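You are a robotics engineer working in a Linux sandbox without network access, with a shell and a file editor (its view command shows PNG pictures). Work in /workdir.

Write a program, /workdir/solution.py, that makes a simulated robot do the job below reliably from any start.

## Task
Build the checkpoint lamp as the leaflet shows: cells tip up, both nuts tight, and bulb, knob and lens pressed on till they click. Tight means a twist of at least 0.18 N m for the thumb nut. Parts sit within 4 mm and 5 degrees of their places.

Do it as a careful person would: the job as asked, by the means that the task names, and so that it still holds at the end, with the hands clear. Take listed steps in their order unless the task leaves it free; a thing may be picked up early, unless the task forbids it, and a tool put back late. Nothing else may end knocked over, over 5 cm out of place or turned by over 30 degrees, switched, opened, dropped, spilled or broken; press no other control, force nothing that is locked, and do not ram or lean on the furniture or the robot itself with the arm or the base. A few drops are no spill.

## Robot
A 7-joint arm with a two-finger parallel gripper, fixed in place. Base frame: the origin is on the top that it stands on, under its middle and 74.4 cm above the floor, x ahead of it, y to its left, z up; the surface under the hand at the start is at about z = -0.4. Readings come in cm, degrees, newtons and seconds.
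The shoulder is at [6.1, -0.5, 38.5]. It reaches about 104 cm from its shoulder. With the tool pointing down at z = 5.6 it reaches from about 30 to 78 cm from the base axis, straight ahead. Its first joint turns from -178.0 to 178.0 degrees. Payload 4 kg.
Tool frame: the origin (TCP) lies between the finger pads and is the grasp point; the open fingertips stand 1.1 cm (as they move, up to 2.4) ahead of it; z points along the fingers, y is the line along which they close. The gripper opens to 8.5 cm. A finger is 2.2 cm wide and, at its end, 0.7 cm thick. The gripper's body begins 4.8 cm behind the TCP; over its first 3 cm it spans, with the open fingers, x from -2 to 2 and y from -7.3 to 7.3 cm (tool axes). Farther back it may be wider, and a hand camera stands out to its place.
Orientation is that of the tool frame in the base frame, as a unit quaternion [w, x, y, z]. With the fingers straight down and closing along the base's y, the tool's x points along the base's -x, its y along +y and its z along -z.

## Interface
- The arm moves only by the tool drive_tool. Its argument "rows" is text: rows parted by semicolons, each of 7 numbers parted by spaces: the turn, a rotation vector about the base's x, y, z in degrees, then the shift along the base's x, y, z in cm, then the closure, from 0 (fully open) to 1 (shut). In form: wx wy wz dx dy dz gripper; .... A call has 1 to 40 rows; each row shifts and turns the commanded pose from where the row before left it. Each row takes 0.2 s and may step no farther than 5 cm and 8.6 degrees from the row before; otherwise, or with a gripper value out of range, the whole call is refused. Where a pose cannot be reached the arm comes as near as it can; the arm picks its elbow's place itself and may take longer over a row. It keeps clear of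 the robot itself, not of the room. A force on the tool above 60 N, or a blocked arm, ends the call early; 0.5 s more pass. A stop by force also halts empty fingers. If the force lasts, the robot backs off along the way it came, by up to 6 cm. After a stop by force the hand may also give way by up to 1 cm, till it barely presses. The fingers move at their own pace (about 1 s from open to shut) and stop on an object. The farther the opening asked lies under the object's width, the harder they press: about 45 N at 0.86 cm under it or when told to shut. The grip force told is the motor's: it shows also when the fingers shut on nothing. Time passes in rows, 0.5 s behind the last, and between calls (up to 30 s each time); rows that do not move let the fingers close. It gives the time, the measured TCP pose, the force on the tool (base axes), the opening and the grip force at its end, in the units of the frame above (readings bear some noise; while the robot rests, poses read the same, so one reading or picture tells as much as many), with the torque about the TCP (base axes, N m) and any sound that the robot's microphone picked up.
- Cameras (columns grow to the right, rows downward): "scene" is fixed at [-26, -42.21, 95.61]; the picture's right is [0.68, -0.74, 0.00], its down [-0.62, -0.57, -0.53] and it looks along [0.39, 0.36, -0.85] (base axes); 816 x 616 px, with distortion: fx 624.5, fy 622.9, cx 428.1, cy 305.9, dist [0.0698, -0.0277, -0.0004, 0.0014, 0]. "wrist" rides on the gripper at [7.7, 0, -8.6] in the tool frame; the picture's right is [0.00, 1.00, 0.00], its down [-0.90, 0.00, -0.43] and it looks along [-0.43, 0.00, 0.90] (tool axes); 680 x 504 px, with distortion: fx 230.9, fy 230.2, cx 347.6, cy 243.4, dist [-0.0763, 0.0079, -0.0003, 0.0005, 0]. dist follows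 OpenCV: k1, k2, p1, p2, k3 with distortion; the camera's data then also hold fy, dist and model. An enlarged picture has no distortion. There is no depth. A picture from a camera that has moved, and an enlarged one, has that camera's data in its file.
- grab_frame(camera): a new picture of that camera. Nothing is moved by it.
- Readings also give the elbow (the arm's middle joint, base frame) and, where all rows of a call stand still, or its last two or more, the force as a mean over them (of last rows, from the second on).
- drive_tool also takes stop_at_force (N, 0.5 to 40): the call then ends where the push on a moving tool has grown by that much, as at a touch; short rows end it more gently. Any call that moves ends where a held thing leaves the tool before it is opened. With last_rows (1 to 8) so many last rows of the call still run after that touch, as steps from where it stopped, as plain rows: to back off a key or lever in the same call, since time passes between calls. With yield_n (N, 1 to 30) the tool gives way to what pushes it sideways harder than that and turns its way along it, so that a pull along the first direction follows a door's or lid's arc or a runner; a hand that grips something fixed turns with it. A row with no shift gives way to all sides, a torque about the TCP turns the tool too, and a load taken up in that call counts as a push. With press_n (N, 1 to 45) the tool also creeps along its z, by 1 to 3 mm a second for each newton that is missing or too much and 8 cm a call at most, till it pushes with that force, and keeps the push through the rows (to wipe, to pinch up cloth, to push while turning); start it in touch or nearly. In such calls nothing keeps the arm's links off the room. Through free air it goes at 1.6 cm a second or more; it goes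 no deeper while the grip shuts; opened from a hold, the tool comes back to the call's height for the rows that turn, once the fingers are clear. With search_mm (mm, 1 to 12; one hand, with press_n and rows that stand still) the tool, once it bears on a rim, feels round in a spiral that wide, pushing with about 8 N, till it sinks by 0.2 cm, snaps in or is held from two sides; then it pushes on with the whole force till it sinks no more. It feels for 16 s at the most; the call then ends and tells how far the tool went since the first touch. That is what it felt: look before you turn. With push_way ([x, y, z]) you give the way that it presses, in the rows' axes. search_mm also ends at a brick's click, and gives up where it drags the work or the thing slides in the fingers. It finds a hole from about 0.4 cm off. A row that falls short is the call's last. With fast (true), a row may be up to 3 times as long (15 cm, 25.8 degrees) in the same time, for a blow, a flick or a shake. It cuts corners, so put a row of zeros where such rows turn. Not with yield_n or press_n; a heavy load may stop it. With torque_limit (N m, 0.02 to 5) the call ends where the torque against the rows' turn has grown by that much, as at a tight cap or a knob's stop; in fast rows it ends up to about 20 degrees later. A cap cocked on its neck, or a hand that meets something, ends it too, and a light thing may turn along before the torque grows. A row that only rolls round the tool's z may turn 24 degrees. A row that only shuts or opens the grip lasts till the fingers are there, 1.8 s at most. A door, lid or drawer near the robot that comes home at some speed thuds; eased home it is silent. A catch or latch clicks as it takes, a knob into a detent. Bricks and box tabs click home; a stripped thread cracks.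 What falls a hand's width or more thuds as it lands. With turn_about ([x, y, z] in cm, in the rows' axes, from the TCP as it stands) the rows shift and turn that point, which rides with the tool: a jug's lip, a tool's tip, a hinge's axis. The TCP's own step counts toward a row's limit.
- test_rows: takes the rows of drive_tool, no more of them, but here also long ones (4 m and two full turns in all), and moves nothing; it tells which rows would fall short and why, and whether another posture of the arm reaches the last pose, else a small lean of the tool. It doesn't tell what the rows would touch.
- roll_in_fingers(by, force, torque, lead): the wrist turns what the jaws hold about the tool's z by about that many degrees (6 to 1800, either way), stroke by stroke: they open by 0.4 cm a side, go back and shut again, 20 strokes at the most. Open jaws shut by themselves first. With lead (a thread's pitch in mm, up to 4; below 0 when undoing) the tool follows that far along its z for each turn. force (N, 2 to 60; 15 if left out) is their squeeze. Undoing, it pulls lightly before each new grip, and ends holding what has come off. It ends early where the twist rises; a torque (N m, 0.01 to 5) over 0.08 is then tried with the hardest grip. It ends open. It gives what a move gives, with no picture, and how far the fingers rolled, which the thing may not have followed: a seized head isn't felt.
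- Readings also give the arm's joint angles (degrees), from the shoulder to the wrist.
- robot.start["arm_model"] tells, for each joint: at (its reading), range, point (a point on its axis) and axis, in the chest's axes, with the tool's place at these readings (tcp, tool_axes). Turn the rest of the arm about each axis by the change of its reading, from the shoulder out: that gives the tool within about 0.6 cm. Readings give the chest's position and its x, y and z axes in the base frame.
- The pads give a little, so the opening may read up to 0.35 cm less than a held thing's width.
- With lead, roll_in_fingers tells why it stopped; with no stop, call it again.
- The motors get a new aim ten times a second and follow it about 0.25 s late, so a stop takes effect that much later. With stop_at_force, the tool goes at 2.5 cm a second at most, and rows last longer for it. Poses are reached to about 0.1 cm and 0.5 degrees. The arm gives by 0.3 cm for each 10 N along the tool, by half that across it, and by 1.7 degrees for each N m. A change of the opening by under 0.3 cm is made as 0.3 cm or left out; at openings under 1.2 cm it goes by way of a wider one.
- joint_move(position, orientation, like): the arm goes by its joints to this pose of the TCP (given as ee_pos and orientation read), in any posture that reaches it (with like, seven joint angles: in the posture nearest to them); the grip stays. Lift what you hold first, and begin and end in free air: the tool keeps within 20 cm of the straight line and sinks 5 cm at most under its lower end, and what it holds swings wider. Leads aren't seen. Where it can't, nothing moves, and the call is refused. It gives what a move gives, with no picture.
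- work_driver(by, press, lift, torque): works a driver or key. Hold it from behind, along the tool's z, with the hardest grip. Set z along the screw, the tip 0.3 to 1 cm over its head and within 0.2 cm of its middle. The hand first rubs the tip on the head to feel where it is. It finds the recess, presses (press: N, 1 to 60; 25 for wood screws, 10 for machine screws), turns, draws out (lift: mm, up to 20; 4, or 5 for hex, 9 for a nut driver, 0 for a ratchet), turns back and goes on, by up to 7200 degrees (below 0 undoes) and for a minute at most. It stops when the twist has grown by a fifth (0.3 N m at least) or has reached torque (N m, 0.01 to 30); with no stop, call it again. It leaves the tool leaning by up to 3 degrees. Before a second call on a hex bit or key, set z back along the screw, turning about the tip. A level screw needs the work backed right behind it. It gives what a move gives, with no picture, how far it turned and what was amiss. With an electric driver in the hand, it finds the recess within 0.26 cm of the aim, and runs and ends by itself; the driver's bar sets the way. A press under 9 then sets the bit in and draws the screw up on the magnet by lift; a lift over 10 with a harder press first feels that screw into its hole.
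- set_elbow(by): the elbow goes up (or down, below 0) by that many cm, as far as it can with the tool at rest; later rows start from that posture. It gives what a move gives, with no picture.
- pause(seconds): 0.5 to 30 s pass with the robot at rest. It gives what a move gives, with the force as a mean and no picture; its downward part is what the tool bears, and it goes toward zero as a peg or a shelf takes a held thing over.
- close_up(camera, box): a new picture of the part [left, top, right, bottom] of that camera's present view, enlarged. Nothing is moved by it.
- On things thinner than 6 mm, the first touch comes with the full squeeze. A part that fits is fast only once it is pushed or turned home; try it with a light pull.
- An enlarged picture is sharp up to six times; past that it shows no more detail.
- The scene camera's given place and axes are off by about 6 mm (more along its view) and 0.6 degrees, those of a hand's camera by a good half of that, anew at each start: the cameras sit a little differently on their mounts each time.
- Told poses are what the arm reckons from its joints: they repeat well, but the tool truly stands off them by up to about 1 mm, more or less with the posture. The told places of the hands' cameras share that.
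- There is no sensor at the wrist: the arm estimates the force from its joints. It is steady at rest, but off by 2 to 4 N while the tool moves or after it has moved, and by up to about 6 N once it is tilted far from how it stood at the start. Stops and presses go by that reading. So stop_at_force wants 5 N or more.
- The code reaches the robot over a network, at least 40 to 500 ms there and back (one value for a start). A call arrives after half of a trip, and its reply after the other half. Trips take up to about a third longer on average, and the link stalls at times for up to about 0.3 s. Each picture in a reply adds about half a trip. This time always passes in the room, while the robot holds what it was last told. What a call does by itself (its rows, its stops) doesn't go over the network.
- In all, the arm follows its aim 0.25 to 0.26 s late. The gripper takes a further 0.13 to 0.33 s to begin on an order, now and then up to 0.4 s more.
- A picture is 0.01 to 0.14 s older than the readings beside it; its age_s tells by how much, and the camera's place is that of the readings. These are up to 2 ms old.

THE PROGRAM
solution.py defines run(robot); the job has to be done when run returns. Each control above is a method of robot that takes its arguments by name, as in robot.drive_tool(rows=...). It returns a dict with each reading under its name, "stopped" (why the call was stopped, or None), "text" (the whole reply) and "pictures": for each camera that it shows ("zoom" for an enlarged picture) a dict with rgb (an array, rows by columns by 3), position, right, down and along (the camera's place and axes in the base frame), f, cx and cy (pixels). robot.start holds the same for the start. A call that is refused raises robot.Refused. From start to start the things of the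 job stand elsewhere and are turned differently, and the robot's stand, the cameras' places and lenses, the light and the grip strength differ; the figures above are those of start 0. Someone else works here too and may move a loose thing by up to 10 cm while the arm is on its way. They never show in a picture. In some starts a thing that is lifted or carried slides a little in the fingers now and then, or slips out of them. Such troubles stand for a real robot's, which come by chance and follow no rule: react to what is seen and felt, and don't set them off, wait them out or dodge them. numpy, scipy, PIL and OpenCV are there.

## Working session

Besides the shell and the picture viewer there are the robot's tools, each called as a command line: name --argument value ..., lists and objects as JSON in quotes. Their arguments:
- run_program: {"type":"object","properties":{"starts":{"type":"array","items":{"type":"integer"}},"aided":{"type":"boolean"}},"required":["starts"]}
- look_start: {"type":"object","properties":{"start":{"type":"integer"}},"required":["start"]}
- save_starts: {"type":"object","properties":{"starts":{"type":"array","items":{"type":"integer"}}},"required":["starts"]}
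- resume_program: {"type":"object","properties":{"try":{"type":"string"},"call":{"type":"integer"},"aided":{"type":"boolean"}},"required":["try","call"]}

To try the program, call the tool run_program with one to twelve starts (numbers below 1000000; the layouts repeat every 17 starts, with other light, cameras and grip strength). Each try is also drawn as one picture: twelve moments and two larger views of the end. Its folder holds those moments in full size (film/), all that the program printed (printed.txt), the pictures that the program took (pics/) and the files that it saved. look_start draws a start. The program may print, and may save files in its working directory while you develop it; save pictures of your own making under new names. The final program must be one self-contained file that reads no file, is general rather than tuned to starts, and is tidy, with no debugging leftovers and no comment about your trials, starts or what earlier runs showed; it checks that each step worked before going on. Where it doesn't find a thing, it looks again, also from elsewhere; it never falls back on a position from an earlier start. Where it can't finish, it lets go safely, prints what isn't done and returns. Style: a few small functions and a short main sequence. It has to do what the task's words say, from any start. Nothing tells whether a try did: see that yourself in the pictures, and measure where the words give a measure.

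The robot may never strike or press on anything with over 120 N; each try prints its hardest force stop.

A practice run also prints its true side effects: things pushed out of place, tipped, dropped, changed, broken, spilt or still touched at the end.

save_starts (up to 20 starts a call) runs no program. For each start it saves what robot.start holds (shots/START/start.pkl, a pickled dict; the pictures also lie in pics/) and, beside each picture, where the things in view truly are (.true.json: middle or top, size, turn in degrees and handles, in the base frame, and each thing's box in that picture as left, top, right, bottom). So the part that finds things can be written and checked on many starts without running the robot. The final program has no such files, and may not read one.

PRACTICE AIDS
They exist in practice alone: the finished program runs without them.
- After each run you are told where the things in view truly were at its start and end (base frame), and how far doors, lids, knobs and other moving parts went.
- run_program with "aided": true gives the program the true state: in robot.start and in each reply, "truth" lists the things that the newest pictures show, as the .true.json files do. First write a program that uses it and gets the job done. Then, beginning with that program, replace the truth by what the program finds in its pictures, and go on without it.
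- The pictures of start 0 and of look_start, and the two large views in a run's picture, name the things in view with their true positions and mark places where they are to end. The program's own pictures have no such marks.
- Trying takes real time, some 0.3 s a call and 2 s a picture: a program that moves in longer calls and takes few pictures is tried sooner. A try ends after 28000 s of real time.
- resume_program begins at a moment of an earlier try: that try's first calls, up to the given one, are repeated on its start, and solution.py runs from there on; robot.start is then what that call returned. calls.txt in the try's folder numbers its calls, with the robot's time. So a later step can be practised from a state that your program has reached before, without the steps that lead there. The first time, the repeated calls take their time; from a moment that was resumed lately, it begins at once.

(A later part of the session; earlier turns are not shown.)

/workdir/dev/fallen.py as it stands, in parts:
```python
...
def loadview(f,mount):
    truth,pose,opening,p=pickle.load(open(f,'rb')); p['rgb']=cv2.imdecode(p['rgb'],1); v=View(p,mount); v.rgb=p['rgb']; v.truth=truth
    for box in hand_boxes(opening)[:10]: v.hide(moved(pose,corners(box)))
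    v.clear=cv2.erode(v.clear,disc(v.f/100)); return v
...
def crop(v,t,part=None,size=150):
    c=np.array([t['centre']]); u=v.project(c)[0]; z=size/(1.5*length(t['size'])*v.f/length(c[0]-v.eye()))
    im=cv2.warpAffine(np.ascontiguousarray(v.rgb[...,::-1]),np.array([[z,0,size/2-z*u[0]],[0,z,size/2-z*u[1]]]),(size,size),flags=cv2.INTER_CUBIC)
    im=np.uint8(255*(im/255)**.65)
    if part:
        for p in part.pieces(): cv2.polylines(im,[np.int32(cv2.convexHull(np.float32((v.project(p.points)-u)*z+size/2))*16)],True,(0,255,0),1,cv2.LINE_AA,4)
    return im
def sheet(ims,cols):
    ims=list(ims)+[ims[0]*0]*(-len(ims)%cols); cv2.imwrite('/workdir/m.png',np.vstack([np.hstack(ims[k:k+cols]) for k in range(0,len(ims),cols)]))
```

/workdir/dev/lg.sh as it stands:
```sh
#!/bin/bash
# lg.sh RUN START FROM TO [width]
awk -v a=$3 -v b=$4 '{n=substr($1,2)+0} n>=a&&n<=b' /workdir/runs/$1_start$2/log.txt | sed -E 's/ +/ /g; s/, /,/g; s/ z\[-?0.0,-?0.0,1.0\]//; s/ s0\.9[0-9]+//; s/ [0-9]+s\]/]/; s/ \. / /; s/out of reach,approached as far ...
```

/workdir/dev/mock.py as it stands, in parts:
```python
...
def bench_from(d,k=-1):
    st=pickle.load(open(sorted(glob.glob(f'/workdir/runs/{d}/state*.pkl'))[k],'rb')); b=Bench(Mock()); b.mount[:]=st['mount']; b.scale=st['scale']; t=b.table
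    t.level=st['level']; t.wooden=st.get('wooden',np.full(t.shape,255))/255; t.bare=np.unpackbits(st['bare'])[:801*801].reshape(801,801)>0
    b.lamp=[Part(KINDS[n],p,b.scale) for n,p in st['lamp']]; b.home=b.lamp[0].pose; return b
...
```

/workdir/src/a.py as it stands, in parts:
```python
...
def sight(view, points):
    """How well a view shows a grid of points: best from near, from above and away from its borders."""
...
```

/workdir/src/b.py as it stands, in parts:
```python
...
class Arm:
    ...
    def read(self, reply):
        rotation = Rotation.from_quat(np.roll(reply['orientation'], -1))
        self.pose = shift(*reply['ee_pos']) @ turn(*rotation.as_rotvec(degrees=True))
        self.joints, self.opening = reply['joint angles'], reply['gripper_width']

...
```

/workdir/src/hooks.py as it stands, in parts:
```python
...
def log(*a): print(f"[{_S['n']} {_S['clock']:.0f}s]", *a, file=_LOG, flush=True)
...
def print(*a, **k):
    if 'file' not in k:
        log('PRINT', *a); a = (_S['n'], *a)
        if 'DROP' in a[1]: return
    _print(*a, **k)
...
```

run_program --starts '[205,207,210,214,220,206,208,209,211,216,218,204]' --aided true

```text
start 205: the program ran to its end; ended at 2003 s after 825 calls; force stops 0; side effects: none; picture: runs/021_start205/film.png
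truly, at the start (base frame, cm): lamp base middle [35.7, 0.7, 4.3], turned 76.0 degrees; lamp cell middle [43.6, -16.9, 2.5], turned -148.0 degrees; lamp cell middle [27.2, -20.4, 2.5], turned -128.0 degrees; lamp cell middle [37.9, -16.0, 2.5], turned -156.0 degrees; lamp cell middle [48.1, -26.7, 2.5], turned 176.0 degrees; lamp cover middle [39.4, 37.3, 2.4], turned 164.0 degrees; reflector ring middle [12.2, 44.4, 0.5], turned 137.0 degrees; thumb nut middle [14.4, 12.7, 0.4], turned 160.0 degrees; thumb nut middle [20.6, 14.3, 0.4], turned -8.0 degrees; plug-in bulb middle [29.9, -29.0, 0.7], turned -10.0 degrees; switch knob middle [32.2, 16.9, 0.5], turned 16.0 degrees; leaflet middle [57.9, 6.7, 12.5], turned -89.0 degrees
truly, at the end (base frame, cm): lamp base middle [35.8, 0.6, 4.3], turned 76.0 degrees; lamp cover middle [35.7, 0.7, 7.0], turned 77.0 degrees; reflector ring middle [35.7, 0.6, 8.3], turned 74.0 degrees; thumb nut middle [37.5, 7.8, 8.2], turned 115.0 degrees; thumb nut middle [34.0, -6.6, 8.2], turned -73.0 degrees; plug-in bulb middle [35.7, 0.7, 11.1], turned -74.0 degrees; amber lens middle [14.8, -27.6, 4.3], turned 7.0 degrees; switch knob middle [32.4, 16.6, 0.5], turned 25.0 degrees; leaflet middle [58.2, 6.5, 12.5], turned -88.0 degrees
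331 thumb nut: it does not go in
519 knob: it does not click
562 knob: it does not click
605 knob: it does not click
647 knob: it does not click
689 knob: it does not click
731 knob: it does not click
773 knob: it does not click
815 knob: it does not click
825 Not done: knob, lens

start 207: the program ran to its end; ended at 2058 s after 808 calls; force stops 0; side effects: none; picture: runs/021_start207/film.png
truly, at the start (base frame, cm): lamp base middle [35.7, 35.0, 4.4], turned 94.0 degrees; lamp cell middle [21.6, 0.3, 2.5], turned -160.0 degrees; lamp cell middle [22.6, 9.0, 2.5], turned -100.0 degrees; lamp cell middle [39.3, 11.8, 2.5], turned 90.0 degrees; lamp cell middle [21.3, 17.1, 2.5], turned -147.0 degrees; lamp cover middle [41.7, 72.5, 2.4], turned 114.0 degrees; reflector ring middle [16.6, 65.0, 0.5], turned 166.0 degrees; thumb nut middle [14.4, 42.8, 0.4], turned -53.0 degrees; thumb nut middle [36.5, 51.4, 0.4], turned 12.0 degrees; plug-in bulb middle [28.3, 18.1, 0.7], turned 20.0 degrees; amber lens middle [49.7, 0.8, 4.4], turned 75.0 degrees; switch knob middle [19.5, 40.4, 0.4], turned -49.0 degrees; bulb block middle [30.5, 0.5, 2.5], turned -87.0 degrees; leaflet middle [57.1, 34.1, 13.5], turned -88.0 degrees
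truly, at the end (base frame, cm): lamp base middle [35.7, 35.0, 4.4], turned 94.0 degrees; lamp cover middle [35.8, 35.1, 7.2], turned 93.0 degrees; reflector ring middle [35.8, 35.1, 8.5], turned 138.0 degrees; thumb nut middle [35.2, 42.7, 8.5], turned 53.0 degrees; thumb nut middle [36.2, 27.3, 8.5], turned 163.0 degrees; plug-in bulb middle [27.9, 52.6, 0.6], turned -63.0 degrees; amber lens middle [49.7, 0.8, 4.4], turned 75.0 degrees; switch knob middle [19.5, 40.4, 0.4], turned -49.0 degrees; bulb block middle [30.5, 0.5, 2.5], turned -87.0 degrees
131 cell: it slipped out of the fingers
431 bulb: the arm did not get there
472 bulb: the arm did not get there
513 bulb: the arm did not get there
554 bulb: the arm did not get there
596 bulb: the arm did not get there
638 bulb: the arm did not get there
680 bulb: the arm did not get there
722 bulb: the arm did not get there
736 Not done: bulb, knob, lens

start 210: the program ran to its end; ended at 1203 s after 466 calls; force stops 0; side effects: none; picture: runs/021_start210/film.png
truly, at the start (base frame, cm): lamp base middle [35.2, 31.2, 3.9], turned 107.0 degrees; lamp cell middle [52.3, 7.4, 2.0], turned 112.0 degrees; lamp cell middle [15.7, 20.4, 2.0], turned 84.0 degrees; lamp cell middle [13.5, 27.1, 2.0], turned 14.0 degrees; lamp cell middle [21.0, 7.4, 2.0], turned 84.0 degrees; lamp cover middle [43.7, 71.0, 1.9], turned 138.0 degrees; reflector ring middle [14.1, 70.1, 0.0], turned -51.0 degrees; thumb nut middle [17.4, 44.2, -0.1], turned -69.0 degrees; thumb nut middle [21.9, 57.5, -0.1], turned -130.0 degrees; plug-in bulb middle [45.3, -12.2, 0.2], turned 80.0 degrees; amber lens middle [42.1, 4.6, 3.9], turned 163.0 degrees; switch knob middle [24.5, 51.0, 0.0], turned 31.0 degrees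; bulb block middle [31.0, -2.0, 0.2], turned -87.0 degrees; leaflet middle [57.6, 35.6, 13.3], turned -90.0 degrees
truly, at the end (base frame, cm): lamp base middle [35.1, 31.2, 3.9], turned 107.0 degrees; lamp cover middle [35.1, 31.2, 6.6], turned 107.0 degrees; thumb nut middle [37.3, 23.9, 7.8], turned -84.0 degrees; thumb nut middle [32.9, 38.4, 7.8], turned -167.0 degrees; amber lens middle [35.1, 31.2, 11.8], turned -161.0 degrees; switch knob middle [37.5, 37.3, 7.9], turned 18.0 degrees; bulb block middle [31.0, -2.0, 0.2], turned -87.0 degrees
466 The lamp is built.

start 214: the program ran to its end; ended at 1198 s after 476 calls; force stops 0; side effects: none; picture: runs/021_start214/film.png
truly, at the start (base frame, cm): lamp base middle [29.7, 27.3, 4.8], turned -28.0 degrees; lamp cell middle [26.4, 11.2, 2.8], turned -127.0 degrees; lamp cell middle [22.9, 3.3, 2.8], turned 107.0 degrees; lamp cell middle [31.1, 0.8, 2.8], turned -58.0 degrees; lamp cell middle [47.5, -11.8, 2.8], turned -81.0 degrees; lamp cover middle [37.1, 53.8, 2.7], turned -89.0 degrees; reflector ring middle [16.6, 52.3, 0.8], turned 30.0 degrees; thumb nut middle [48.6, 59.3, 0.7], turned 76.0 degrees; thumb nut middle [26.9, 44.9, 0.7], turned -78.0 degrees; plug-in bulb middle [42.9, -2.1, 1.0], turned 64.0 degrees; amber lens middle [39.4, 7.9, 4.8], turned -176.0 degrees; switch knob middle [24.9, 53.9, 0.7], turned -151.0 degrees; leaflet middle [58.4, 28.7, 12.9], turned -88.0 degrees
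truly, at the end (base frame, cm): lamp base middle [29.8, 27.2, 4.8], turned -28.0 degrees; lamp cover middle [29.8, 27.3, 7.6], turned -28.0 degrees; thumb nut middle [36.6, 23.6, 8.8], turned -163.0 degrees; thumb nut middle [22.9, 30.9, 8.8], turned 52.0 degrees; amber lens middle [29.8, 27.3, 12.9], turned -115.0 degrees; switch knob middle [32.5, 21.1, 8.9], turned -140.0 degrees; bulb block middle [30.7, -9.4, 1.0], turned -89.0 degrees
475 The lamp is built.

start 220: the program ran to its end; ended at 1282 s after 493 calls; force stops 0; side effects: none; picture: runs/021_start220/film.png
truly, at the start (base frame, cm): lamp base middle [31.2, -0.9, 3.8], turned -81.0 degrees; lamp cell middle [25.3, -28.3, 1.9], turned 8.0 degrees; lamp cell middle [49.6, -30.6, 1.9], turned 171.0 degrees; lamp cell middle [31.4, -46.7, 1.9], turned 2.0 degrees; lamp cover middle [39.5, 25.6, 1.8], turned -93.0 degrees; reflector ring middle [16.8, 29.3, -0.1], turned -68.0 degrees; thumb nut middle [28.8, 18.9, -0.2], turned -17.0 degrees; thumb nut middle [28.2, 26.7, -0.2], turned -12.0 degrees; plug-in bulb middle [18.3, -22.4, 0.1], turned -39.0 degrees; amber lens middle [36.6, -25.3, 3.8], turned 77.0 degrees; switch knob middle [44.6, -7.1, -0.1], turned 144.0 degrees; leaflet middle [58.7, -4.3, 11.8], turned -93.0 degrees
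truly, at the end (base frame, cm): lamp base middle [31.6, -0.4, 3.8], turned -82.0 degrees; lamp cover middle [31.6, -0.5, 6.6], turned 98.0 degrees; thumb nut middle [30.6, 7.1, 7.8], turned -31.0 degrees; thumb nut middle [32.7, -8.0, 7.8], turned -136.0 degrees; amber lens middle [31.6, -0.5, 11.8], turned 115.0 degrees; switch knob middle [34.9, 5.3, 7.9], turned -7.0 degrees; leaflet middle [58.7, -4.3, 11.8], turned -93.0 degrees
487 The lamp is built.

start 206: the program ran to its end; ended at 1366 s after 521 calls; force stops 0; side effects: none; picture: runs/021_start206/film.png
truly, at the start (base frame, cm): lamp base middle [39.2, 0.2, 4.0], turned -32.0 degrees; lamp cell middle [56.2, 3.4, 2.1], turned 15.0 degrees; lamp cell middle [62.1, -17.8, 2.1], turned -68.0 degrees; lamp cell middle [51.3, 8.8, 2.1], turned -135.0 degrees; lamp cell middle [60.9, -1.1, 2.1], turned 14.0 degrees; lamp cover middle [25.0, 34.1, 2.0], turned -21.0 degrees; reflector ring middle [7.6, 28.7, 0.2], turned -136.0 degrees; thumb nut middle [42.1, 17.5, 0.1], turned -166.0 degrees; plug-in bulb middle [54.0, -17.5, 0.4], turned -94.0 degrees; amber lens middle [53.1, -40.4, 4.0], turned -45.0 degrees; switch knob middle [37.2, 23.5, 0.1], turned 77.0 degrees; leaflet middle [64.9, 17.9, 12.1], turned -44.0 degrees; bulb block middle [66.4, -24.1, 0.4], turned -43.0 degrees
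truly, at the end (base frame, cm): lamp base middle [39.1, 0.3, 4.0], turned -34.0 degrees; lamp cover middle [39.1, 0.3, 6.7], turned -33.0 degrees; thumb nut middle [32.9, 4.4, 7.9], turned 99.0 degrees; thumb nut middle [45.3, -3.9, 7.9], turned -122.0 degrees; amber lens middle [39.1, 0.3, 11.8], turned -10.0 degrees; switch knob middle [41.2, -5.9, 8.0], turned -97.0 degrees
516 The lamp is built.

start 208: the program ran to its end; ended at 1979 s after 704 calls; force stops 0; side effects: none; picture: runs/021_start208/film.png
truly, at the start (base frame, cm): lamp base middle [28.4, -16.5, 4.3], turned -104.0 degrees; lamp cell middle [0.5, -35.8, 2.3], turned 174.0 degrees; lamp cell middle [29.8, -34.1, 2.3], turned 46.0 degrees; lamp cell middle [13.0, -47.4, 2.3], turned 160.0 degrees; lamp cell middle [21.4, -38.3, 2.3], turned -130.0 degrees; lamp cover middle [41.9, 6.1, 2.2], turned -105.0 degrees; reflector ring middle [39.1, 24.0, 0.2], turned -110.0 degrees; thumb nut middle [28.4, 21.8, 0.1], turned 87.0 degrees; thumb nut middle [25.7, 12.0, 0.1], turned -83.0 degrees; plug-in bulb middle [13.7, -40.5, 0.4], turned -16.0 degrees; amber lens middle [32.0, -59.3, 4.3], turned 93.0 degrees; switch knob middle [51.2, 7.9, 0.1], turned 127.0 degrees; leaflet middle [52.6, -23.8, 13.3], turned -105.0 degrees; battery pack middle [51.4, 31.9, 3.7], turned -105.0 degrees; battery pack middle [46.1, 33.3, 3.7], turned -105.0 degrees
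truly, at the end (base frame, cm): lamp base middle [28.4, -16.4, 4.3], turned -104.0 degrees; lamp cover middle [28.4, -16.6, 7.1], turned -104.0 degrees; reflector ring middle [28.4, -16.5, 8.5], turned 157.0 degrees; thumb nut middle [30.4, -8.7, 8.4], turned 11.0 degrees; thumb nut middle [26.5, -24.1, 8.4], turned -167.0 degrees; plug-in bulb middle [28.4, -16.6, 11.5], turned -72.0 degrees; amber lens middle [45.9, -47.0, 4.0], turned -176.0 degrees; switch knob middle [22.9, -20.8, 8.5], turned 60.0 degrees; leaflet middle [52.6, -23.8, 13.3], turned -105.0 degrees
477 lens: it slipped out of the fingers
503 lens: it is nowhere to be seen
536 lens: it is nowhere to be seen
567 lens: it is nowhere to be seen
604 lens: it is nowhere to be seen
635 lens: it is nowhere to be seen
665 lens: it is nowhere to be seen
695 lens: it is nowhere to be seen
698 Not done: lens

start 209: the program ran to its end; ended at 1271 s after 492 calls; force stops 0; side effects: none; picture: runs/021_start209/film.png
truly, at the start (base frame, cm): lamp base middle [35.2, 4.3, 4.1], turned -87.0 degrees; lamp cell middle [30.0, -14.8, 2.1], turned 12.0 degrees; lamp cell middle [34.9, -26.8, 2.1], turned -178.0 degrees; lamp cell middle [28.2, -45.9, 2.1], turned -71.0 degrees; lamp cell middle [23.0, -28.7, 2.1], turned -167.0 degrees; lamp cover middle [37.2, 34.2, 2.0], turned 8.0 degrees; reflector ring middle [11.3, 37.8, 0.0], turned -124.0 degrees; thumb nut middle [16.4, 4.2, -0.1], turned -8.0 degrees; thumb nut middle [35.8, 21.7, -0.1], turned 78.0 degrees; plug-in bulb middle [35.5, -15.5, 0.2], turned 76.0 degrees; amber lens middle [44.1, -27.6, 4.1], turned -13.0 degrees; switch knob middle [22.5, 1.1, 0.0], turned 75.0 degrees; leaflet middle [57.5, 4.3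, 13.5], turned -82.0 degrees
truly, at the end (base frame, cm): lamp base middle [35.0, 4.2, 4.1], turned -87.0 degrees; lamp cover middle [35.0, 4.2, 6.9], turned 93.0 degrees; thumb nut middle [35.4, -3.6, 8.2], turned -167.0 degrees; thumb nut middle [34.6, 12.0, 8.2], turned -128.0 degrees; amber lens middle [35.0, 4.2, 12.3], turned 40.0 degrees; switch knob middle [39.0, 9.8, 8.2], turned 87.0 degrees; leaflet middle [57.5, 4.3, 13.5], turned -82.0 degrees
485 The lamp is built.

start 211: the program ran to its end; ended at 1243 s after 494 calls; force stops 0; side effects: none; picture: runs/021_start211/film.png
truly, at the start (base frame, cm): lamp base middle [31.7, -3.6, 4.1], turned 93.0 degrees; lamp cell middle [38.3, -40.8, 2.2], turned -31.0 degrees; lamp cell middle [24.1, -47.7, 2.2], turned 130.0 degrees; lamp cell middle [8.1, -26.6, 2.2], turned 15.0 degrees; lamp cell middle [18.0, -18.6, 2.2], turned 67.0 degrees; lamp cover middle [39.2, 31.5, 2.1], turned 76.0 degrees; reflector ring middle [21.9, 26.8, 0.1], turned -119.0 degrees; thumb nut middle [14.9, 7.1, 0.0], turned -38.0 degrees; thumb nut middle [25.3, 41.2, 0.0], turned 173.0 degrees; plug-in bulb middle [13.1, -34.8, 0.3], turned -88.0 degrees; amber lens middle [30.7, -25.4, 4.1], turned -42.0 degrees; switch knob middle [21.4, 16.8, 0.1], turned 32.0 degrees; bulb block middle [22.6, -39.1, 0.3], turned -94.0 degrees; leaflet middle [54.1, -5.4, 13.4], turned -94.0 degrees
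truly, at the end (base frame, cm): lamp base middle [32.2, -3.3, 4.1], turned 90.0 degrees; lamp cover middle [32.2, -3.4, 7.0], turned 90.0 degrees; thumb nut middle [32.1, 4.6, 8.3], turned -48.0 degrees; thumb nut middle [32.2, -11.2, 8.3], turned 38.0 degrees; amber lens middle [32.2, -3.4, 12.4], turned -2.0 degrees; switch knob middle [36.5, 2.1, 8.4], turned -148.0 degrees; leaflet middle [54.1, -5.4, 13.4], turned -94.0 degrees
488 The lamp is built.

start 216: the program ran to its end; ended at 1499 s after 561 calls; force stops 0; side effects: none; picture: runs/021_start216/film.png
truly, at the start (base frame, cm): lamp base middle [32.4, -14.7, 4.7], turned -96.0 degrees; lamp cell middle [18.9, -37.2, 2.8], turned -162.0 degrees; lamp cell middle [36.6, -48.5, 2.8], turned -148.0 degrees; lamp cell middle [15.1, -26.6, 2.8], turned 157.0 degrees; lamp cell middle [17.5, -20.6, 2.8], turned -11.0 degrees; lamp cover middle [43.0, 20.1, 2.7], turned -22.0 degrees; reflector ring middle [15.9, 25.5, 0.7], turned -36.0 degrees; thumb nut middle [17.3, -13.9, 0.6], turned 91.0 degrees; thumb nut middle [35.1, 6.5, 0.6], turned 164.0 degrees; plug-in bulb middle [2.4, -27.0, 0.9], turned 123.0 degrees; amber lens middle [27.9, -40.7, 4.7], turned -13.0 degrees; switch knob middle [24.7, 21.0, 0.7], turned 0.0 degrees; bulb block middle [17.5, -49.3, 0.9], turned -102.0 degrees; leaflet middle [53.1, -19.8, 14.2], turned -103.0 degrees
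truly, at the end (base frame, cm): lamp base middle [32.4, -14.7, 4.7], turned -96.0 degrees; lamp cover middle [32.4, -14.8, 7.5], turned -96.0 degrees; thumb nut middle [31.5, -22.4, 8.8], turned -33.0 degrees; thumb nut middle [33.3, -7.0, 8.8], turned 22.0 degrees; amber lens middle [32.4, -14.8, 12.9], turned 13.0 degrees; switch knob middle [27.6, -19.6, 8.8], turned -34.0 degrees; leaflet middle [53.1, -19.8, 14.2], turned -103.0 degrees
194 cover: it slipped out of the fingers
358 reflector ring: it is no longer where it was seen
516 lens: it slipped out of the fingers
556 The lamp is built.

start 218: the program ran to its end; ended at 1248 s after 451 calls; force stops 0; side effects: none; picture: runs/021_start218/film.png
truly, at the start (base frame, cm): lamp base middle [16.7, -23.1, 4.3], turned 52.0 degrees; lamp cell middle [-7.2, -44.9, 2.4], turned 160.0 degrees; lamp cell middle [-4.9, -24.9, 2.4], turned -68.0 degrees; lamp cell middle [8.7, -60.9, 2.4], turned -104.0 degrees; lamp cell middle [-12.0, -41.9, 2.4], turned 114.0 degrees; lamp cover middle [39.9, -12.3, 2.3], turned -38.0 degrees; reflector ring middle [33.3, 12.9, 0.4], turned -114.0 degrees; thumb nut middle [26.0, -31.1, 0.3], turned -5.0 degrees; thumb nut middle [45.2, 1.3, 0.3], turned 91.0 degrees; plug-in bulb middle [9.3, -69.6, 0.6], turned -73.0 degrees; amber lens middle [3.7, -39.0, 4.3], turned -34.0 degrees; switch knob middle [5.3, -18.2, 0.3], turned -4.0 degrees; leaflet middle [35.2, -45.9, 12.9], turned -130.0 degrees; battery pack middle [56.6, 9.5, 3.7], turned -130.0 degrees; battery pack middle [52.6, 12.8, 3.7], turned -130.0 degrees
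truly, at the end (base frame, cm): lamp base middle [17.9, -24.9, 4.3], turned 46.0 degrees; lamp cover middle [17.8, -25.0, 7.1], turned 46.0 degrees; thumb nut middle [23.2, -19.4, 8.3], turned 56.0 degrees; thumb nut middle [12.6, -30.4, 8.3], turned -85.0 degrees; amber lens middle [17.8, -25.0, 12.4], turned -7.0 degrees; switch knob middle [24.5, -24.0, 8.4], turned -57.0 degrees; stub aerial middle [41.9, 18.6, 3.8], turned -130.0 degrees; battery pack middle [52.6, 12.8, 3.7], turned -130.0 degrees; battery pack middle [56.6, 9.5, 3.7], turned -130.0 degrees; stub aerial middle [44.6, 21.8, 3.8], turned -130.0 degrees
451 The lamp is built.

start 204: the program ran to its end; ended at 1652 s after 638 calls; force stops 0; side effects: none; picture: runs/021_start204/film.png
truly, at the start (base frame, cm): lamp base middle [27.7, -8.7, 4.3], turned -108.0 degrees; lamp cell middle [14.2, -32.8, 2.4], turned -26.0 degrees; lamp cell middle [33.2, -48.2, 2.4], turned -16.0 degrees; lamp cell middle [32.6, -26.6, 2.4], turned 71.0 degrees; lamp cell middle [19.9, -23.8, 2.4], turned -54.0 degrees; lamp cover middle [39.9, 19.9, 2.3], turned -133.0 degrees; reflector ring middle [20.6, 35.7, 0.5], turned 48.0 degrees; thumb nut middle [14.2, 12.0, 0.4], turned -17.0 degrees; thumb nut middle [18.9, 20.2, 0.4], turned 76.0 degrees; amber lens middle [23.9, -34.7, 4.3], turned 117.0 degrees; switch knob middle [41.6, 2.4, 0.4], turned -164.0 degrees; leaflet middle [51.9, -17.6, 12.4], turned -97.0 degrees; bulb block middle [19.9, -45.3, 0.6], turned -98.0 degrees
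truly, at the end (base frame, cm): lamp base middle [29.8, -8.2, 4.3], turned -107.0 degrees; lamp cover middle [29.9, -8.2, 7.0], turned 73.0 degrees; thumb nut middle [27.6, -15.4, 8.3], turned -180.0 degrees; thumb nut middle [32.1, -1.0, 8.3], turned -90.0 degrees; amber lens middle [29.9, -8.2, 12.2], turned 159.0 degrees; switch knob middle [35.2, -4.4, 8.3], turned -156.0 degrees; leaflet middle [51.9, -17.6, 12.4], turned -97.0 degrees
500 knob: it does not click
548 knob: it does not click
638 The lamp is built.
```

```bash
cd /workdir; dev/lg.sh 021 205 490 520 170 | grep -v -E "joint"; dev/lg.sh 021 204 470 501 170 | grep -E "cheapest|aim|TRUE|press|TOUCH"; dev/lg.sh 021 204 560 600 170 | grep -E "cheapest|aim|TRUE|press|TOUCH"
```

```text
[495] find_loose knob -> <knob [32.21 16.9 -0.21] yaw0.0 sc0.60>
[495] locate knob -> <knob [32.21 16.9 -0.21] yaw0.0 sc0.60>
[495] find_loose lens -> <lens [49.38 -4.19 -0.21] yaw0.0 sc0.03>
[495] cheapest -> <plan 0.8 [33.0,31.0,3.0,-0.0,-0.0,27.0] [8.0,35.0,10.0,-0.0,-0.0,69.0]>
[495] cheapest -> <plan 8.0 [33.0,31.0,3.0,-0.0,-0.0,27.0] [36.0,37.0,3.0,-0.0,0.0,-6.0]>
[495] cheapest -> <plan 8.0 [33.0,31.0,3.0,-0.0,-0.0,27.0] [36.0,37.0,3.0,-0.0,0.0,-6.0]>
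[496] drive 1 [25.45,12.61,29.98] F [1.0,-1.4,0.9] Tz 0.1 w 2.27 q [29,-2,-4,131,0,51,1] 
[498] drive 6 stop_a=10 [32.28,16.93,4.97] F [-1.1,0.1,0.8] Tz 0.21 w 2.27 q [32,47,0,132,2,2,26] 
[499] fit <knob [32.24 16.97 -0.21] yaw0.0 sc0.78> d [0. 0. 0. 0.03 0.07 0. ] 
[499] measure knob score 0.66
[500] drive 5 stop_a=6 [32.26,16.93,4.16] F [1.3,-0.3,1.0] Tz 0.14 w 2.27 q [32,48,0,132,2,0,26] 
[501] drive 7 stop_a=6 [32.22,17.06,3.0] F [-0.8,-0.3,0.2] Tz 0.04 w 2.27 q [33,50,0,132,1,-2,26] 
[502] drive 2 stop_a=6 [32.24,16.93,2.68] F [-1.6,0.2,-0.2] Tz 0.03 w 2.27 q [33,51,0,132,1,-3,26] 
[503] drive 1 [32.23,16.94,2.67] F [-1.6,0.1,-0.2] Tz 0.02 w 1.52 q [33,51,0,132,1,-3,26] 
[503] pick -> 
[504] drive 6 [32.22,16.89,19.01] F [1.1,0.1,0.6] Tz 0.11 w 1.52 q [32,22,-1,129,2,29,26] 
[507] TRUE switch knob off [ 0.02 0.01 -0.17] tool [0.01 0.01 0.17] tilt 0 yaw 26.0 02,1.0] yaw9.9 sc0.66>
[507] fit <cover [35.58 0.67 4.36] yaw77.0 sc0.79> d [ 0. 0. -0.03 -0.02 0.03 0. ] 
[507] sight_lamp -> 
[507] aim -> [40.57 4.74 10.33][-0.2,-0.3,69.3]
[509] drive 6 stop_a=10 [40.46,4.7,13.37] F [0.2,-0.3,-0.4] Tz 0.07 w 1.52 q [7,33,-1,125,2,21,67] 
[510] drive 5 stop_a=6 [40.58,4.75,12.61] F [-0.4,0.2,0.8] Tz 0.2 w 1.52 q [7,35,-1,125,2,20,67] 
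[511] drive 3 stop_a=6 [40.63,4.74,12.05] F [-0.9,-0.2,1.2] Tz 0.11 w 1.52 q [7,36,-1,125,2,19,67] 
[512] drive 2 stop_a=6 [40.57,4.71,11.65] F [-0.9,0.6,1.6] Tz 0.09 w 1.52 q [7,36,-1,126,2,18,67] 
[513] drive 11 stop_a=6 [40.63,4.75,10.89] F [2.4,1.5,-0.3] Tz 0.03 w 1.52 q [7,37,-1,126,2,16,67] STOP 6: TOUCH
[514] drive 7 stop_a=6 [40.61,4.74,10.64] F [0.9,-0.3,1.5] Tz -0.03 w 1.52 q [7,38,-1,126,2,16,67] STOP 4: TOUCH
[515] drive 6 stop_a=6 [40.62,4.74,10.64] F [1.3,-0.3,1.2] Tz -0.07 w 1.52 q [7,38,-1,126,3,16,67] STOP 3: TOUCH
[515] insert -> 
[516] drive 10 press_=20 [40.66,4.73,10.62] F [-1.1,-0.5,20.1] Tz -0.02 w 1.52 q [7,38,-1,126,3,16,67] 
[517] drive 10 press_=32 [40.68,4.77,9.94] F [-2.6,-1.0,32.3] Tz 0.09 w 1.48 q [7,39,-1,126,3,15,67] 
[518] drive 10 press_=45 [40.7,4.77,9.93] F [-4.2,-1.5,44.6] Tz -0.02 w 1.48 q [7,39,-1,126,3,15,67] 
[519] drive 10 press_=45 [40.7,4.77,9.93] F [-4.2,-1.6,44.6] Tz -0.01 w 1.48 q [7,39,-1,126,3,15,66] 
[519] PRINT knob: it does not click
[520] drive 2 [40.47,4.76,12.68] F [-0.1,0.1,-2.1] Tz 0.02 w 1.48 q [7,35,-1,125,3,20,66] 
[471] cheapest -> <plan 5.2 [5.0,36.0,3.0,-30.0,-3.0,95.0] [-7.0,29.0,10.0,-30.0,-5.0,100.0]>
[471] cheapest -> <plan 12.3 [5.0,36.0,3.0,-30.0,-3.0,95.0] [20.0,33.0,3.0,3.0,30.0,-5.0]>
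[471] cheapest -> <plan 12.3 [5.0,36.0,3.0,-30.0,-3.0,95.0] [20.0,33.0,3.0,3.0,30.0,-5.0]>
[486] TRUE switch knob off [-0.01 -0.12 -0.22] tool [-0.12 0. 0.22] tilt 30 yaw 176.0 0.866] yaw-17.6 sc0.76>
[486] aim -> [35.14 -3.74 10.33][-29.5,-5.2,99.9]
[494] drive 11 stop_a=6 [35.15,-3.78,11.56] F [-3.3,1.5,2.7] Tz 0.29 w 1.57 q [28,42,7,134,59,28,13] STOP 3: TOUCH
[495] drive 11 stop_a=6 [35.16,-3.77,11.55] F [-3.3,0.9,2.8] Tz 0.31 w 1.57 q [28,42,7,134,59,28,13] STOP 3: TOUCH
[496] drive 10 press_=10 search=4 [35.2,-3.51,10.57] F [-6.3,3.2,13.0] Tz 0.08 w 1.51 q [30,45,8,133,61,28,11] the tool went since the first touch: [-0.01,0.18,-0.07]
[497] drive 10 press_=20 [35.19,-3.51,10.55] F [-5.2,2.8,18.0] Tz 0.1 w 1.51 q [30,45,8,133,61,28,10] 
[498] drive 10 press_=32 [35.18,-3.54,10.15] F [-5.9,2.7,34.0] Tz 0.29 w 1.51 q [31,46,9,133,62,27,9] 
[499] drive 10 press_=45 [35.18,-3.54,10.14] F [-6.0,3.7,45.5] Tz 0.26 w 1.51 q [31,46,9,133,62,27,8] 
[500] drive 10 press_=45 [35.19,-3.54,10.14] F [-6.0,3.7,45.5] Tz 0.25 w 1.51 q [31,46,9,133,62,27,8] 
[568] cheapest -> <plan 5.2 [5.0,35.0,3.0,-30.0,-3.0,95.0] [-7.0,29.0,10.0,-30.0,-5.0,100.0]>
[568] cheapest -> <plan 12.3 [5.0,35.0,3.0,-30.0,-3.0,95.0] [20.0,33.0,3.0,3.0,30.0,-5.0]>
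[568] cheapest -> <plan 12.3 [5.0,35.0,3.0,-30.0,-3.0,95.0] [20.0,33.0,3.0,3.0,30.0,-5.0]>
[583] TRUE switch knob off [-0.02 -0.16 -0.17] tool [-0.16 0. 0.17] tilt 30 yaw -167.0 0.867] yaw-17.2 sc0.73>
[583] aim -> [35.1 -3.6 10.37][-29.3,-5.2,99.6]
[591] drive 11 stop_a=6 [35.13,-3.52,10.68] F [-1.4,2.3,2.9] Tz 0.11 w 1.57 q [28,44,8,133,60,26,11] STOP 7: TOUCH
[592] drive 6 stop_a=6 [35.14,-3.54,10.68] F [-1.7,1.5,2.2] Tz 0.13 w 1.57 q [28,44,8,133,60,26,11] STOP 3: TOUCH
[593] drive 10 press_=20 [35.14,-3.54,10.63] F [-0.5,3.1,19.0] Tz 0.15 w 1.57 q [29,44,9,134,61,26,10] 
[594] drive 10 press_=32 [35.15,-3.54,10.17] F [-0.6,3.8,31.6] Tz 0.32 w 1.51 q [30,45,9,134,62,25,8] heard: snap
```

```bash
cd /workdir && dev/lg.sh 021 207 405 432 230 | grep -v -E "fit <" | tail -28; dev/lg.sh 021 208 470 536 150 | grep -E "find_loose|unseen|PRINT" | head -30
```

```text
[417] measure bulb score 0.29
[418] drive 5 stop_a=6 [25.67,51.63,4.58] F [0.7,2.7,-1.0] Tz -0.33 w 2.92 q [89,63,0,112,-64,-43,7] 
[419] drive 11 stop_a=6 [25.71,51.64,2.46] F [1.1,3.2,0.2] Tz -0.33 w 2.92 q [89,66,0,110,-63,-43,6] 
[420] drive 2 stop_a=6 [25.64,51.58,2.18] F [0.4,1.8,0.0] Tz -0.21 w 2.92 q [88,66,0,110,-62,-44,5] 
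[421] drive 1 [25.64,51.57,2.18] F [0.7,1.9,0.0] Tz -0.21 w 2.08 q [88,66,0,110,-62,-44,5] 
[421] pick -> 
[422] drive 6 [25.71,51.61,17.42] F [-0.3,2.0,-2.6] Tz -0.28 w 2.08 q [90,44,2,115,-82,-36,30] 
[422] REFUSED joint_move [18. 50. 22.] [ 78. 30. 0. 106. 6. 27. -53.] it found no way there; nothing moved
[423] drive 7 [17.79,50.17,22.23] F [0.7,2.4,0.1] Tz -0.1 w 2.08 q [53,36,-38,105,-134,-36,92] 
[423] REFUSED joint_move [26. 43. 23.] [ 66. 27. 0. 109. 3. 33. -14.] it found no way there; nothing moved
[424] drive 8 [25.43,42.58,22.91] F [-0.2,2.8,0.4] Tz -0.21 w 2.08 q [34,37,-49,107,-135,-45,129] 
[424] REFUSED joint_move [32. 35. 24.] [ 54. 26. 0. 108. 1. 41. 25.] it found no way there; nothing moved
[425] drive 8 [31.74,35.45,23.81] F [-0.1,1.3,0.9] Tz -0.17 w 2.08 q [17,40,-59,107,-135,-54,164] 
[425] REFUSED joint_move [37. 30. 24.] [ 44. 27. 0. 104. 0. 49. 58.] it found no way there; nothing moved
[426] drive 7 [36.83,29.79,24.41] F [0.6,2.5,0.8] Tz -0.09 w 2.08 q [2,73,-100,102,-109,-96,175] 
[427] TRUE plug-in bulb off [ 0.01 0.01 -0.23] tool [0.01 0.01 0.23] tilt 43 yaw 88.0 0.707] yaw-77.9 sc0.71>
[427] sight_lamp -> 
[427] aim -> [35.46 36.53 13.66][-35.5,27.7,52.3]
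[428] set_e by=30 [36.84,29.79,24.43] F [0.3,2.2,1.2] Tz -0.15 w 2.08 q [2,72,-100,102,-109,-96,175] OOR: row 1
[428] REFUSED joint_move [33. 47. 24.] [60. 40. 0. 80. 0. 60. 43.] it found no way there; nothing moved
[429] drive 8 [32.96,47.2,24.07] F [-0.1,0.8,0.1] Tz -0.13 w 2.08 q [28,77,-98,78,-102,-100,175] 
[429] REFUSED joint_move [35. 37. 18.] [67. 63. 0. 63. 25. 93. 29.] it found no way there; nothing moved
[430] drive 10 [34.41,41.03,20.59] F [-0.2,2.6,1.0] Tz 0.02 w 2.08 q [36,80,-90,71,-100,-118,175] OOR: row 6 (row 6: joint 6,7 at its end (1 is at the shoulder); short by 0.6 cm and 2.0 degrees)
[431] drive 6 stop_a=10 [34.43,40.17,19.85] F [1.8,3.1,2.3] Tz 0.0 w 2.08 q [37,80,-86,71,-101,-118,175] OOR: row 2 (row 2: joint 6,7 at its end (1 is at the shoulder); short by 0.9 cm and 4.0 degrees)
[431] insert FAILED the arm did not get there
[431] PRINT bulb: the arm did not get there
[432] set_e by=30 [34.42,40.17,19.85] F [1.6,3.0,2.3] Tz 0.01 w 2.08 q [37,80,-86,71,-101,-118,175] OOR: row 1
[432] REFUSED joint_move [32. 47. 24.] [61. 40. 0. 81. 0. 60. 42.] it found no way there; nothing moved
[477] PRINT lens: it slipped out of the fingers
[484] find_loose lens -> <lens [ 45.85 -46.8 9.32] z[0.0,0.0,-1.0] yaw180.0 sc0.23>
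[490] find_loose lens -> <lens [ 42.37 -51.55 3.71] z[0.967,0.254,0.0] yaw14.7 sc0.09>
[490] find_loose lens -> <lens [ 41.13 -27.37 3.71] z[-0.221,-0.975,0.0] yaw-102.8 sc0.12>
[490] unseen_spot -> [ 8.1 -51.32 0. ]
[495] find_loose lens -> <lens [ 50.61 -47.27 3.71] z[-1.0,-0.01,0.0] yaw-179.4 sc0.14>
[495] unseen_spot -> [ 24.1 -27.32 0. ]
[499] find_loose lens -> <lens [ 39.4 -35.71 3.71] z[0.261,0.965,0.0] yaw74.9 sc0.15>
[499] unseen_spot -> [ -7.9 -31.32 0. ]
[503] find_loose lens -> <lens [ 39.4 -35.71 3.71] z[0.261,0.965,0.0] yaw74.9 sc0.15>
[503] unseen_spot -> 
[503] PRINT lens: it is nowhere to be seen
[510] find_loose lens -> <lens [ 50.59 -47.28 3.71] z[-1.0,-0.012,0.0] yaw-179.3 sc0.15>
[510] unseen_spot -> [ 28.41 -16.61 0. ]
[513] find_loose lens -> <lens [ 50.59 -47.28 3.71] z[-1.0,-0.012,0.0] yaw-179.3 sc0.15>
[513] unseen_spot -> [16.41 -0.61 0. ]
[516] find_loose lens -> <lens [ 50.59 -47.28 3.71] z[-1.0,-0.012,0.0] yaw-179.3 sc0.15>
[516] unseen_spot -> [ 32.41 -44.61 0. ]
[520] find_loose lens -> <lens [ 39.47 -35.56 3.71] z[0.268,0.963,0.0] yaw74.5 sc0.14>
[520] unseen_spot -> [12.41 11.39 0. ]
[525] find_loose lens -> <lens [ 39.47 -35.56 3.71] z[0.268,0.963,0.0] yaw74.5 sc0.14>
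[525] unseen_spot -> [56.41 3.39 0. ]
[530] find_loose lens -> <lens [ 39.47 -35.56 3.71] z[0.268,0.963,0.0] yaw74.5 sc0.14>
[530] unseen_spot -> [ -3.59 -48.61 0. ]
[536] find_loose lens -> <lens [ 39.47 -35.56 3.71] z[0.268,0.963,0.0] yaw74.5 sc0.14>
[536] unseen_spot -> 
[536] PRINT lens: it is nowhere to be seen
```

```bash
cd /workdir && cat > dev/refusals.py <<'E'
import re,glob,sys,numpy as np
ok=[];no=[]
for f in sorted(sum([glob.glob(f'/workdir/runs/{r}_start*/log.txt') for r in sys.argv[1:]],[])):
    q=None
    for l in open(f):
        m=re.search(r' q \[(.*?)\]',l)
        if 'REFUSED joint' in l:
            like=np.array(re.findall(r'\[([^\]]*)\]',l)[2].split(),float); no.append((f.split('/')[3],q,like))
        elif m:
            n=np.array(m[1].split(','),float)
            if '. joint' in l and q is not None: ok.append((q,n))
            q=n
seen=set()
for d,q,l in no:
    k=(tuple((q/15).round()),tuple((l/15).round()))
    if k in seen or abs(q[4])>100: continue
    seen.add(k); print(d,q.astype(int),l.astype(int))
print(len(ok)); 
for q,n in ok:
    if max(q[0],n[0])>80: 
        k=(round(q[0]/3),round(n[0]/3))
        if k not in seen: seen.add(k); print('ok',q.astype(int),n.astype(int))
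E
python3 dev/refusals.py 018 019 020 021 | head -90
```

```text
020_start106 [-84  -4   2 132   0  52   0] [-37  -9   0 136   0  53  12]
020_start106 [ 64  44   5 136 -73 -42  -2] [ 43  20   0 127   6  23 -63]
020_start106 [-101   -4    8  132    0   51    0] [-63  -8   0 135   0  53  10]
020_start106 [-83  -8 -18 135  -2  53  14] [-17 -13   0 138   0  54  20]
020_start106 [-74  -8 -10 135  -1  53  12] [-17 -12   0 138   0  54  20]
020_start116 [  8 -14   0 139   0  52  33] [ 51 -23   0 143   0  60  49]
020_start116 [ 47 -24   0 145  -3  57  55] [ 51 -23   0 143   0  60  49]
020_start116 [ 27 -12   0 138   0  55  24] [ 52 -23   0 143   0  60  48]
020_start117 [ 76  -2  -6 130   0  51  18] [ 97  14   0 132   0  33  42]
020_start117 [ 84  15 -15 132   7  33  34] [109  29   0 130   0  21  61]
020_start117 [ 74  -2  -7 130   0  51  19] [ 94  16   0 131   0  32 -16]
020_start117 [ 78  18 -19 130  10  33 -26] [105  33   0 125   0  22 -45]
020_start117 [ 96  33 -11 125  16  22 -61] [110  33   0 125   0  22   3]
020_start117 [ 91  36 -25 124  34  26 -30] [114  33   0 125   0  22  45]
020_start117 [ 94  34 -26 124  31  29  15] [112  30   0 127   0  23  13]
020_start117 [ 95  32 -22 126  27  26 -15] [109  29   0 129   0  22 -19]
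020_start117 [ 23   0 -20 129   0  45   0] [ 83  17   0 108   0  43   0]
020_start117 [ 21   0 -22 129   1  45   0] [ 83  17   0 108   0  43   0]
020_start118 [-125   13    2  141   -8   22   74] [-158   66    0  145   79  -61   35]
021_start206 [-48  43  -7 126  68 -36 -13] [-31  26   0 115  -6  25  51]
021_start207 [ 90  44   2 115 -82 -36  30] [ 78  30   0 106   6  27 -53]
021_start207 [ 90  44   2 114 -83 -37  30] [ 78  31   0 106   6  27 -54]
021_start207 [ 89  44   0 114 -84 -38  31] [ 79  31   0 106   6  27 -55]
021_start207 [  36   80  -89   71 -100 -117  176] [61 40  0 81  0 60 42]
021_start208 [-104   40   -5  139   70  -42    1] [-83  16   0 128  -5  27  57]
021_start209 [ 82  40   5 136 -82 -41   5] [ 61  17   0 126   5  28 -65]
021_start211 [-48  40   5 142 -80 -42  -4] [-73  13   0 132   4  28 -66]
021_start214 [ 63   9  -3 119   1  45  -1] [ 78  18   0 107   0  43   0]
021_start216 [-45  44   5 144 -80 -47 -11] [-71  10   0 133   4  31 -67]
021_start220 [-32  42   5 143 -78 -42  -8] [-57  13   0 133   4  27 -66]
7644
ok [ 68  25  -2 138   3  17 -27] [ 89  29  -1 128   1  23  14]
ok [ 90  47   0 130   5   3  10] [ 89  39  -1 131   3  10   9]
ok [ 89  39  -1 131   3  10   9] [ 88   5  -2 123   0  51   0]
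ok [ 88   5  -2 123   0  51   0] [ 81   3   2 125   0  50   0]
ok [ 81   3   2 125   0  50   0] [ 37  -4   5 132   0  52   0]
ok [ 61  -4  -3 132   0  51   0] [ 85   5  -5 123   1  51  -1]
ok [ 85   5  -5 123   1  51  -1] [ 88  11  -2 127   1  41  -1]
ok [ 88  11  -2 127   1  41  -1] [ 89  47   0 131   2   3  -1]
ok [ 89  28  -1 129   2  22  -2] [ 48  19  -1 133   1  28  -1]
ok [ 79  18  -4 117   1  39  -2] [ 82  52  -1 106   2  22  -3]
ok [ 81  39  -2 105   2  36  -4] [ 72  34  -1 113   1  32  -1]
ok [ 53  -4  -8 132  -1  52   1] [ 81   5  -8 123   1  51  -1]
ok [ 81   5  -8 123   1  51  -1] [ 65  -4   4 132   0  52   0]
ok [ 65  -4   4 132   0  52   0] [ 87   5  -2 123   0  51   0]
ok [ 86   5  -2 123   0  51   0] [ 59  -4  -2 132   0  52   0]
ok [ 84   5  -4 123   0  51   0] [ 60  -3  -2 132   0  52   1]
ok [ 81   6  -6 122   1  52   0] [ 86  32  -1 136   2  12  21]
ok [ 87  29   0 136  -1  15  25] [ 45  20   0 134   0  26  17]
ok [70 51 -1 73  1 36 -2] [ 84  38  -1 104   2  19  -1]
ok [ 84  42  -1 105   2  12  -2] [ 56  19  -1 125   1  22  -1]
ok [87 24 -9 99  6 42 -5] [76 29  0 91  1 43  0]
ok [ 78  13  -8 114   3  44  -3] [101   4   2 125   0  48   0]
ok [101   6   2 122   0  52   1] [ 71  11  -1 123   0  46   0]
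ok [ 82  23 -22 103  13  43 -12] [77 27 -1 94  1 42  0]
ok [ 53   4  -5 125   1  46  -1] [ 85   4  -6 124   1  49   0]
ok [ 79  14 -15 114   4  44  -4] [ 91  34  -1 112   1  30   4]
ok [ 91  34  -1 112   1  30   4] [ 92  53   0 102   0  26   8]
ok [ 92  41   0 101   0  39   7] [ 52  19  -1 132   0  30   5]
ok [ 85  29 -26 132  30  25   3] [108  47   0 132   5   1  56]
ok [ 95  32 -19 130  27  22  34] [ 71  22   0 128   0  31  32]
ok [ 80  11  -2 116   1  45  -1] [ 82  33   0 115   0  28  -1]
ok [ 81  39  -1 105   1  36  -2] [ 53  24   1 129   0  27   6]
ok [74 24 -2 99  1 43 -1] [82 35 -2 82  2 44 -1]
ok [82 56 -2 64  2 51 -2] [83 79 -1 32  1 69 -4]
ok [83 72 -1 31  1 78 -3] [64 40  0 91  0 49 -2]
ok [ 58  -4  -3 132   0  52   1] [ 85   5  -4 123   1  51  -1]
ok [ 88  26   0 131   1  22   0] [ 88  47   0 130   2   3   0]
ok [ 87  29  -2 129   2  22   0] [ 55  15  -1 137   1  28   2]
ok [ 45   1 -21 128   0  50   0] [ 84  11   2 117   0  46   0]
ok [ 84  10   2 117   0  46   0] [ 78  42   0 101   0  37 -46]
ok [ 84  42  -2 101   3  37  44] [ 82  52  -1 107   2  21  -4]
ok [ 81  39  -2 106   2  35  -4] [ 52  24   0 130   1  27   5]
ok [ 63   9  -3 119   1  46  -1] [ 83  10  -2 118   1  46  -1]
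ok [ 57  19   0 106   0  43   0] [ 81   8  -3 121   1  46  -1]
ok [ 81   8  -3 121   1  46  -1] [ 42   5   0 124   0  45   0]
ok [ 50   4  -5 125   0  44   0] [ 83   6  -1 123   0  47   0]
ok [ 83   6  -1 123   0  47   0] [ 68   1  10 128   0  49   1]
ok [ 79  22  -1 115   1  43   7] [83 64  1 91  4 90  3]
ok [  83   33   30  125  -33   29 -165] [ 55  25  -2 124   2  30 101]
ok [ 85  37   1 114   0  30  46] [ 83  40   1 117  -1  23   8]
ok [ 81  28   0 117   0  35 -26] [ 58  29   0 116   0  35  -1]
ok [ 86  28 -30 128  28  30  32] [ 93  10  -1 131   1  38  37]
ok [ 93  10  -1 131   1  38  37] [ 86  -2   4 130   0  51  18]
ok [ 86  -2   4 130   0  51  18] [ 63   9   3 124  -1  46  10]
ok [ 65   2 -18 126   1  49   3] [ 85  34   0 140   1   3  23]
ok [ 85  28   0 139  -2   9  27] [ 41  19   0 135   0  25   4]
ok [68 35 -4 95  2 50 72] [82 57  0 89 46 70 31]
ok [82 57 -1 90 46 71 30] [68 34 -2 95  2 51 72]
ok [ 36  66 -86 105 -96 -75  69] [ 89  45   0 115 -81 -38  29]
```

```bash
cd /workdir && cat > /tmp/l.py <<'E'
exec(open('/workdir/dev/fallen.py').read())
d='021_start208'; b=bench_from(d,-1); ims=[]; V=[]
for f in sorted(glob.glob(f'/workdir/runs/{d}/view*.pkl'))[:24]:
    v=loadview(f,b.mount); ts=[t for t in v.truth if 'lens' in t['name']]
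    if ts and sight(v,np.array([[ts[0]['centre']]])).item()>.05: t=ts[0]; print(f[-8:],t); ims.append(crop(v,t,size=300)); V.append(v)
sheet(ims[:8],4)
E
python3 /tmp/l.py
```

```text
0480.pkl {'name': 'amber lens', 'centre': [45.9, -47.0, 4.0], 'size': [8.7, 8.7, 9.9], 'yaw': -176.0, 'tilt': 141, 'foot_top_z': [-3.6, 11.7]}
0486.pkl {'name': 'amber lens', 'centre': [45.9, -47.0, 4.0], 'size': [8.7, 8.7, 9.9], 'yaw': -176.0, 'tilt': 141, 'foot_top_z': [-3.6, 11.7]}
0487.pkl {'name': 'amber lens', 'centre': [45.9, -47.0, 4.0], 'size': [8.7, 8.7, 9.9], 'yaw': -176.0, 'tilt': 141, 'foot_top_z': [-3.6, 11.7]}
0489.pkl {'name': 'amber lens', 'centre': [45.9, -47.0, 4.0], 'size': [8.7, 8.7, 9.9], 'yaw': -176.0, 'tilt': 141, 'foot_top_z': [-3.6, 11.7]}
0490.pkl {'name': 'amber lens', 'centre': [45.9, -47.0, 4.0], 'size': [8.7, 8.7, 9.9], 'yaw': -176.0, 'tilt': 141, 'foot_top_z': [-3.6, 11.7]}
0494.pkl {'name': 'amber lens', 'centre': [45.9, -47.0, 4.0], 'size': [8.7, 8.7, 9.9], 'yaw': -176.0, 'tilt': 141, 'foot_top_z': [-3.6, 11.7]}
0519.pkl {'name': 'amber lens', 'centre': [45.9, -47.0, 4.0], 'size': [8.7, 8.7, 9.9], 'yaw': -176.0, 'tilt': 141, 'foot_top_z': [-3.6, 11.7]}
0520.pkl {'name': 'amber lens', 'centre': [45.9, -47.0, 4.0], 'size': [8.7, 8.7, 9.9], 'yaw': -176.0, 'tilt': 141, 'foot_top_z': [-3.6, 11.7]}
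```

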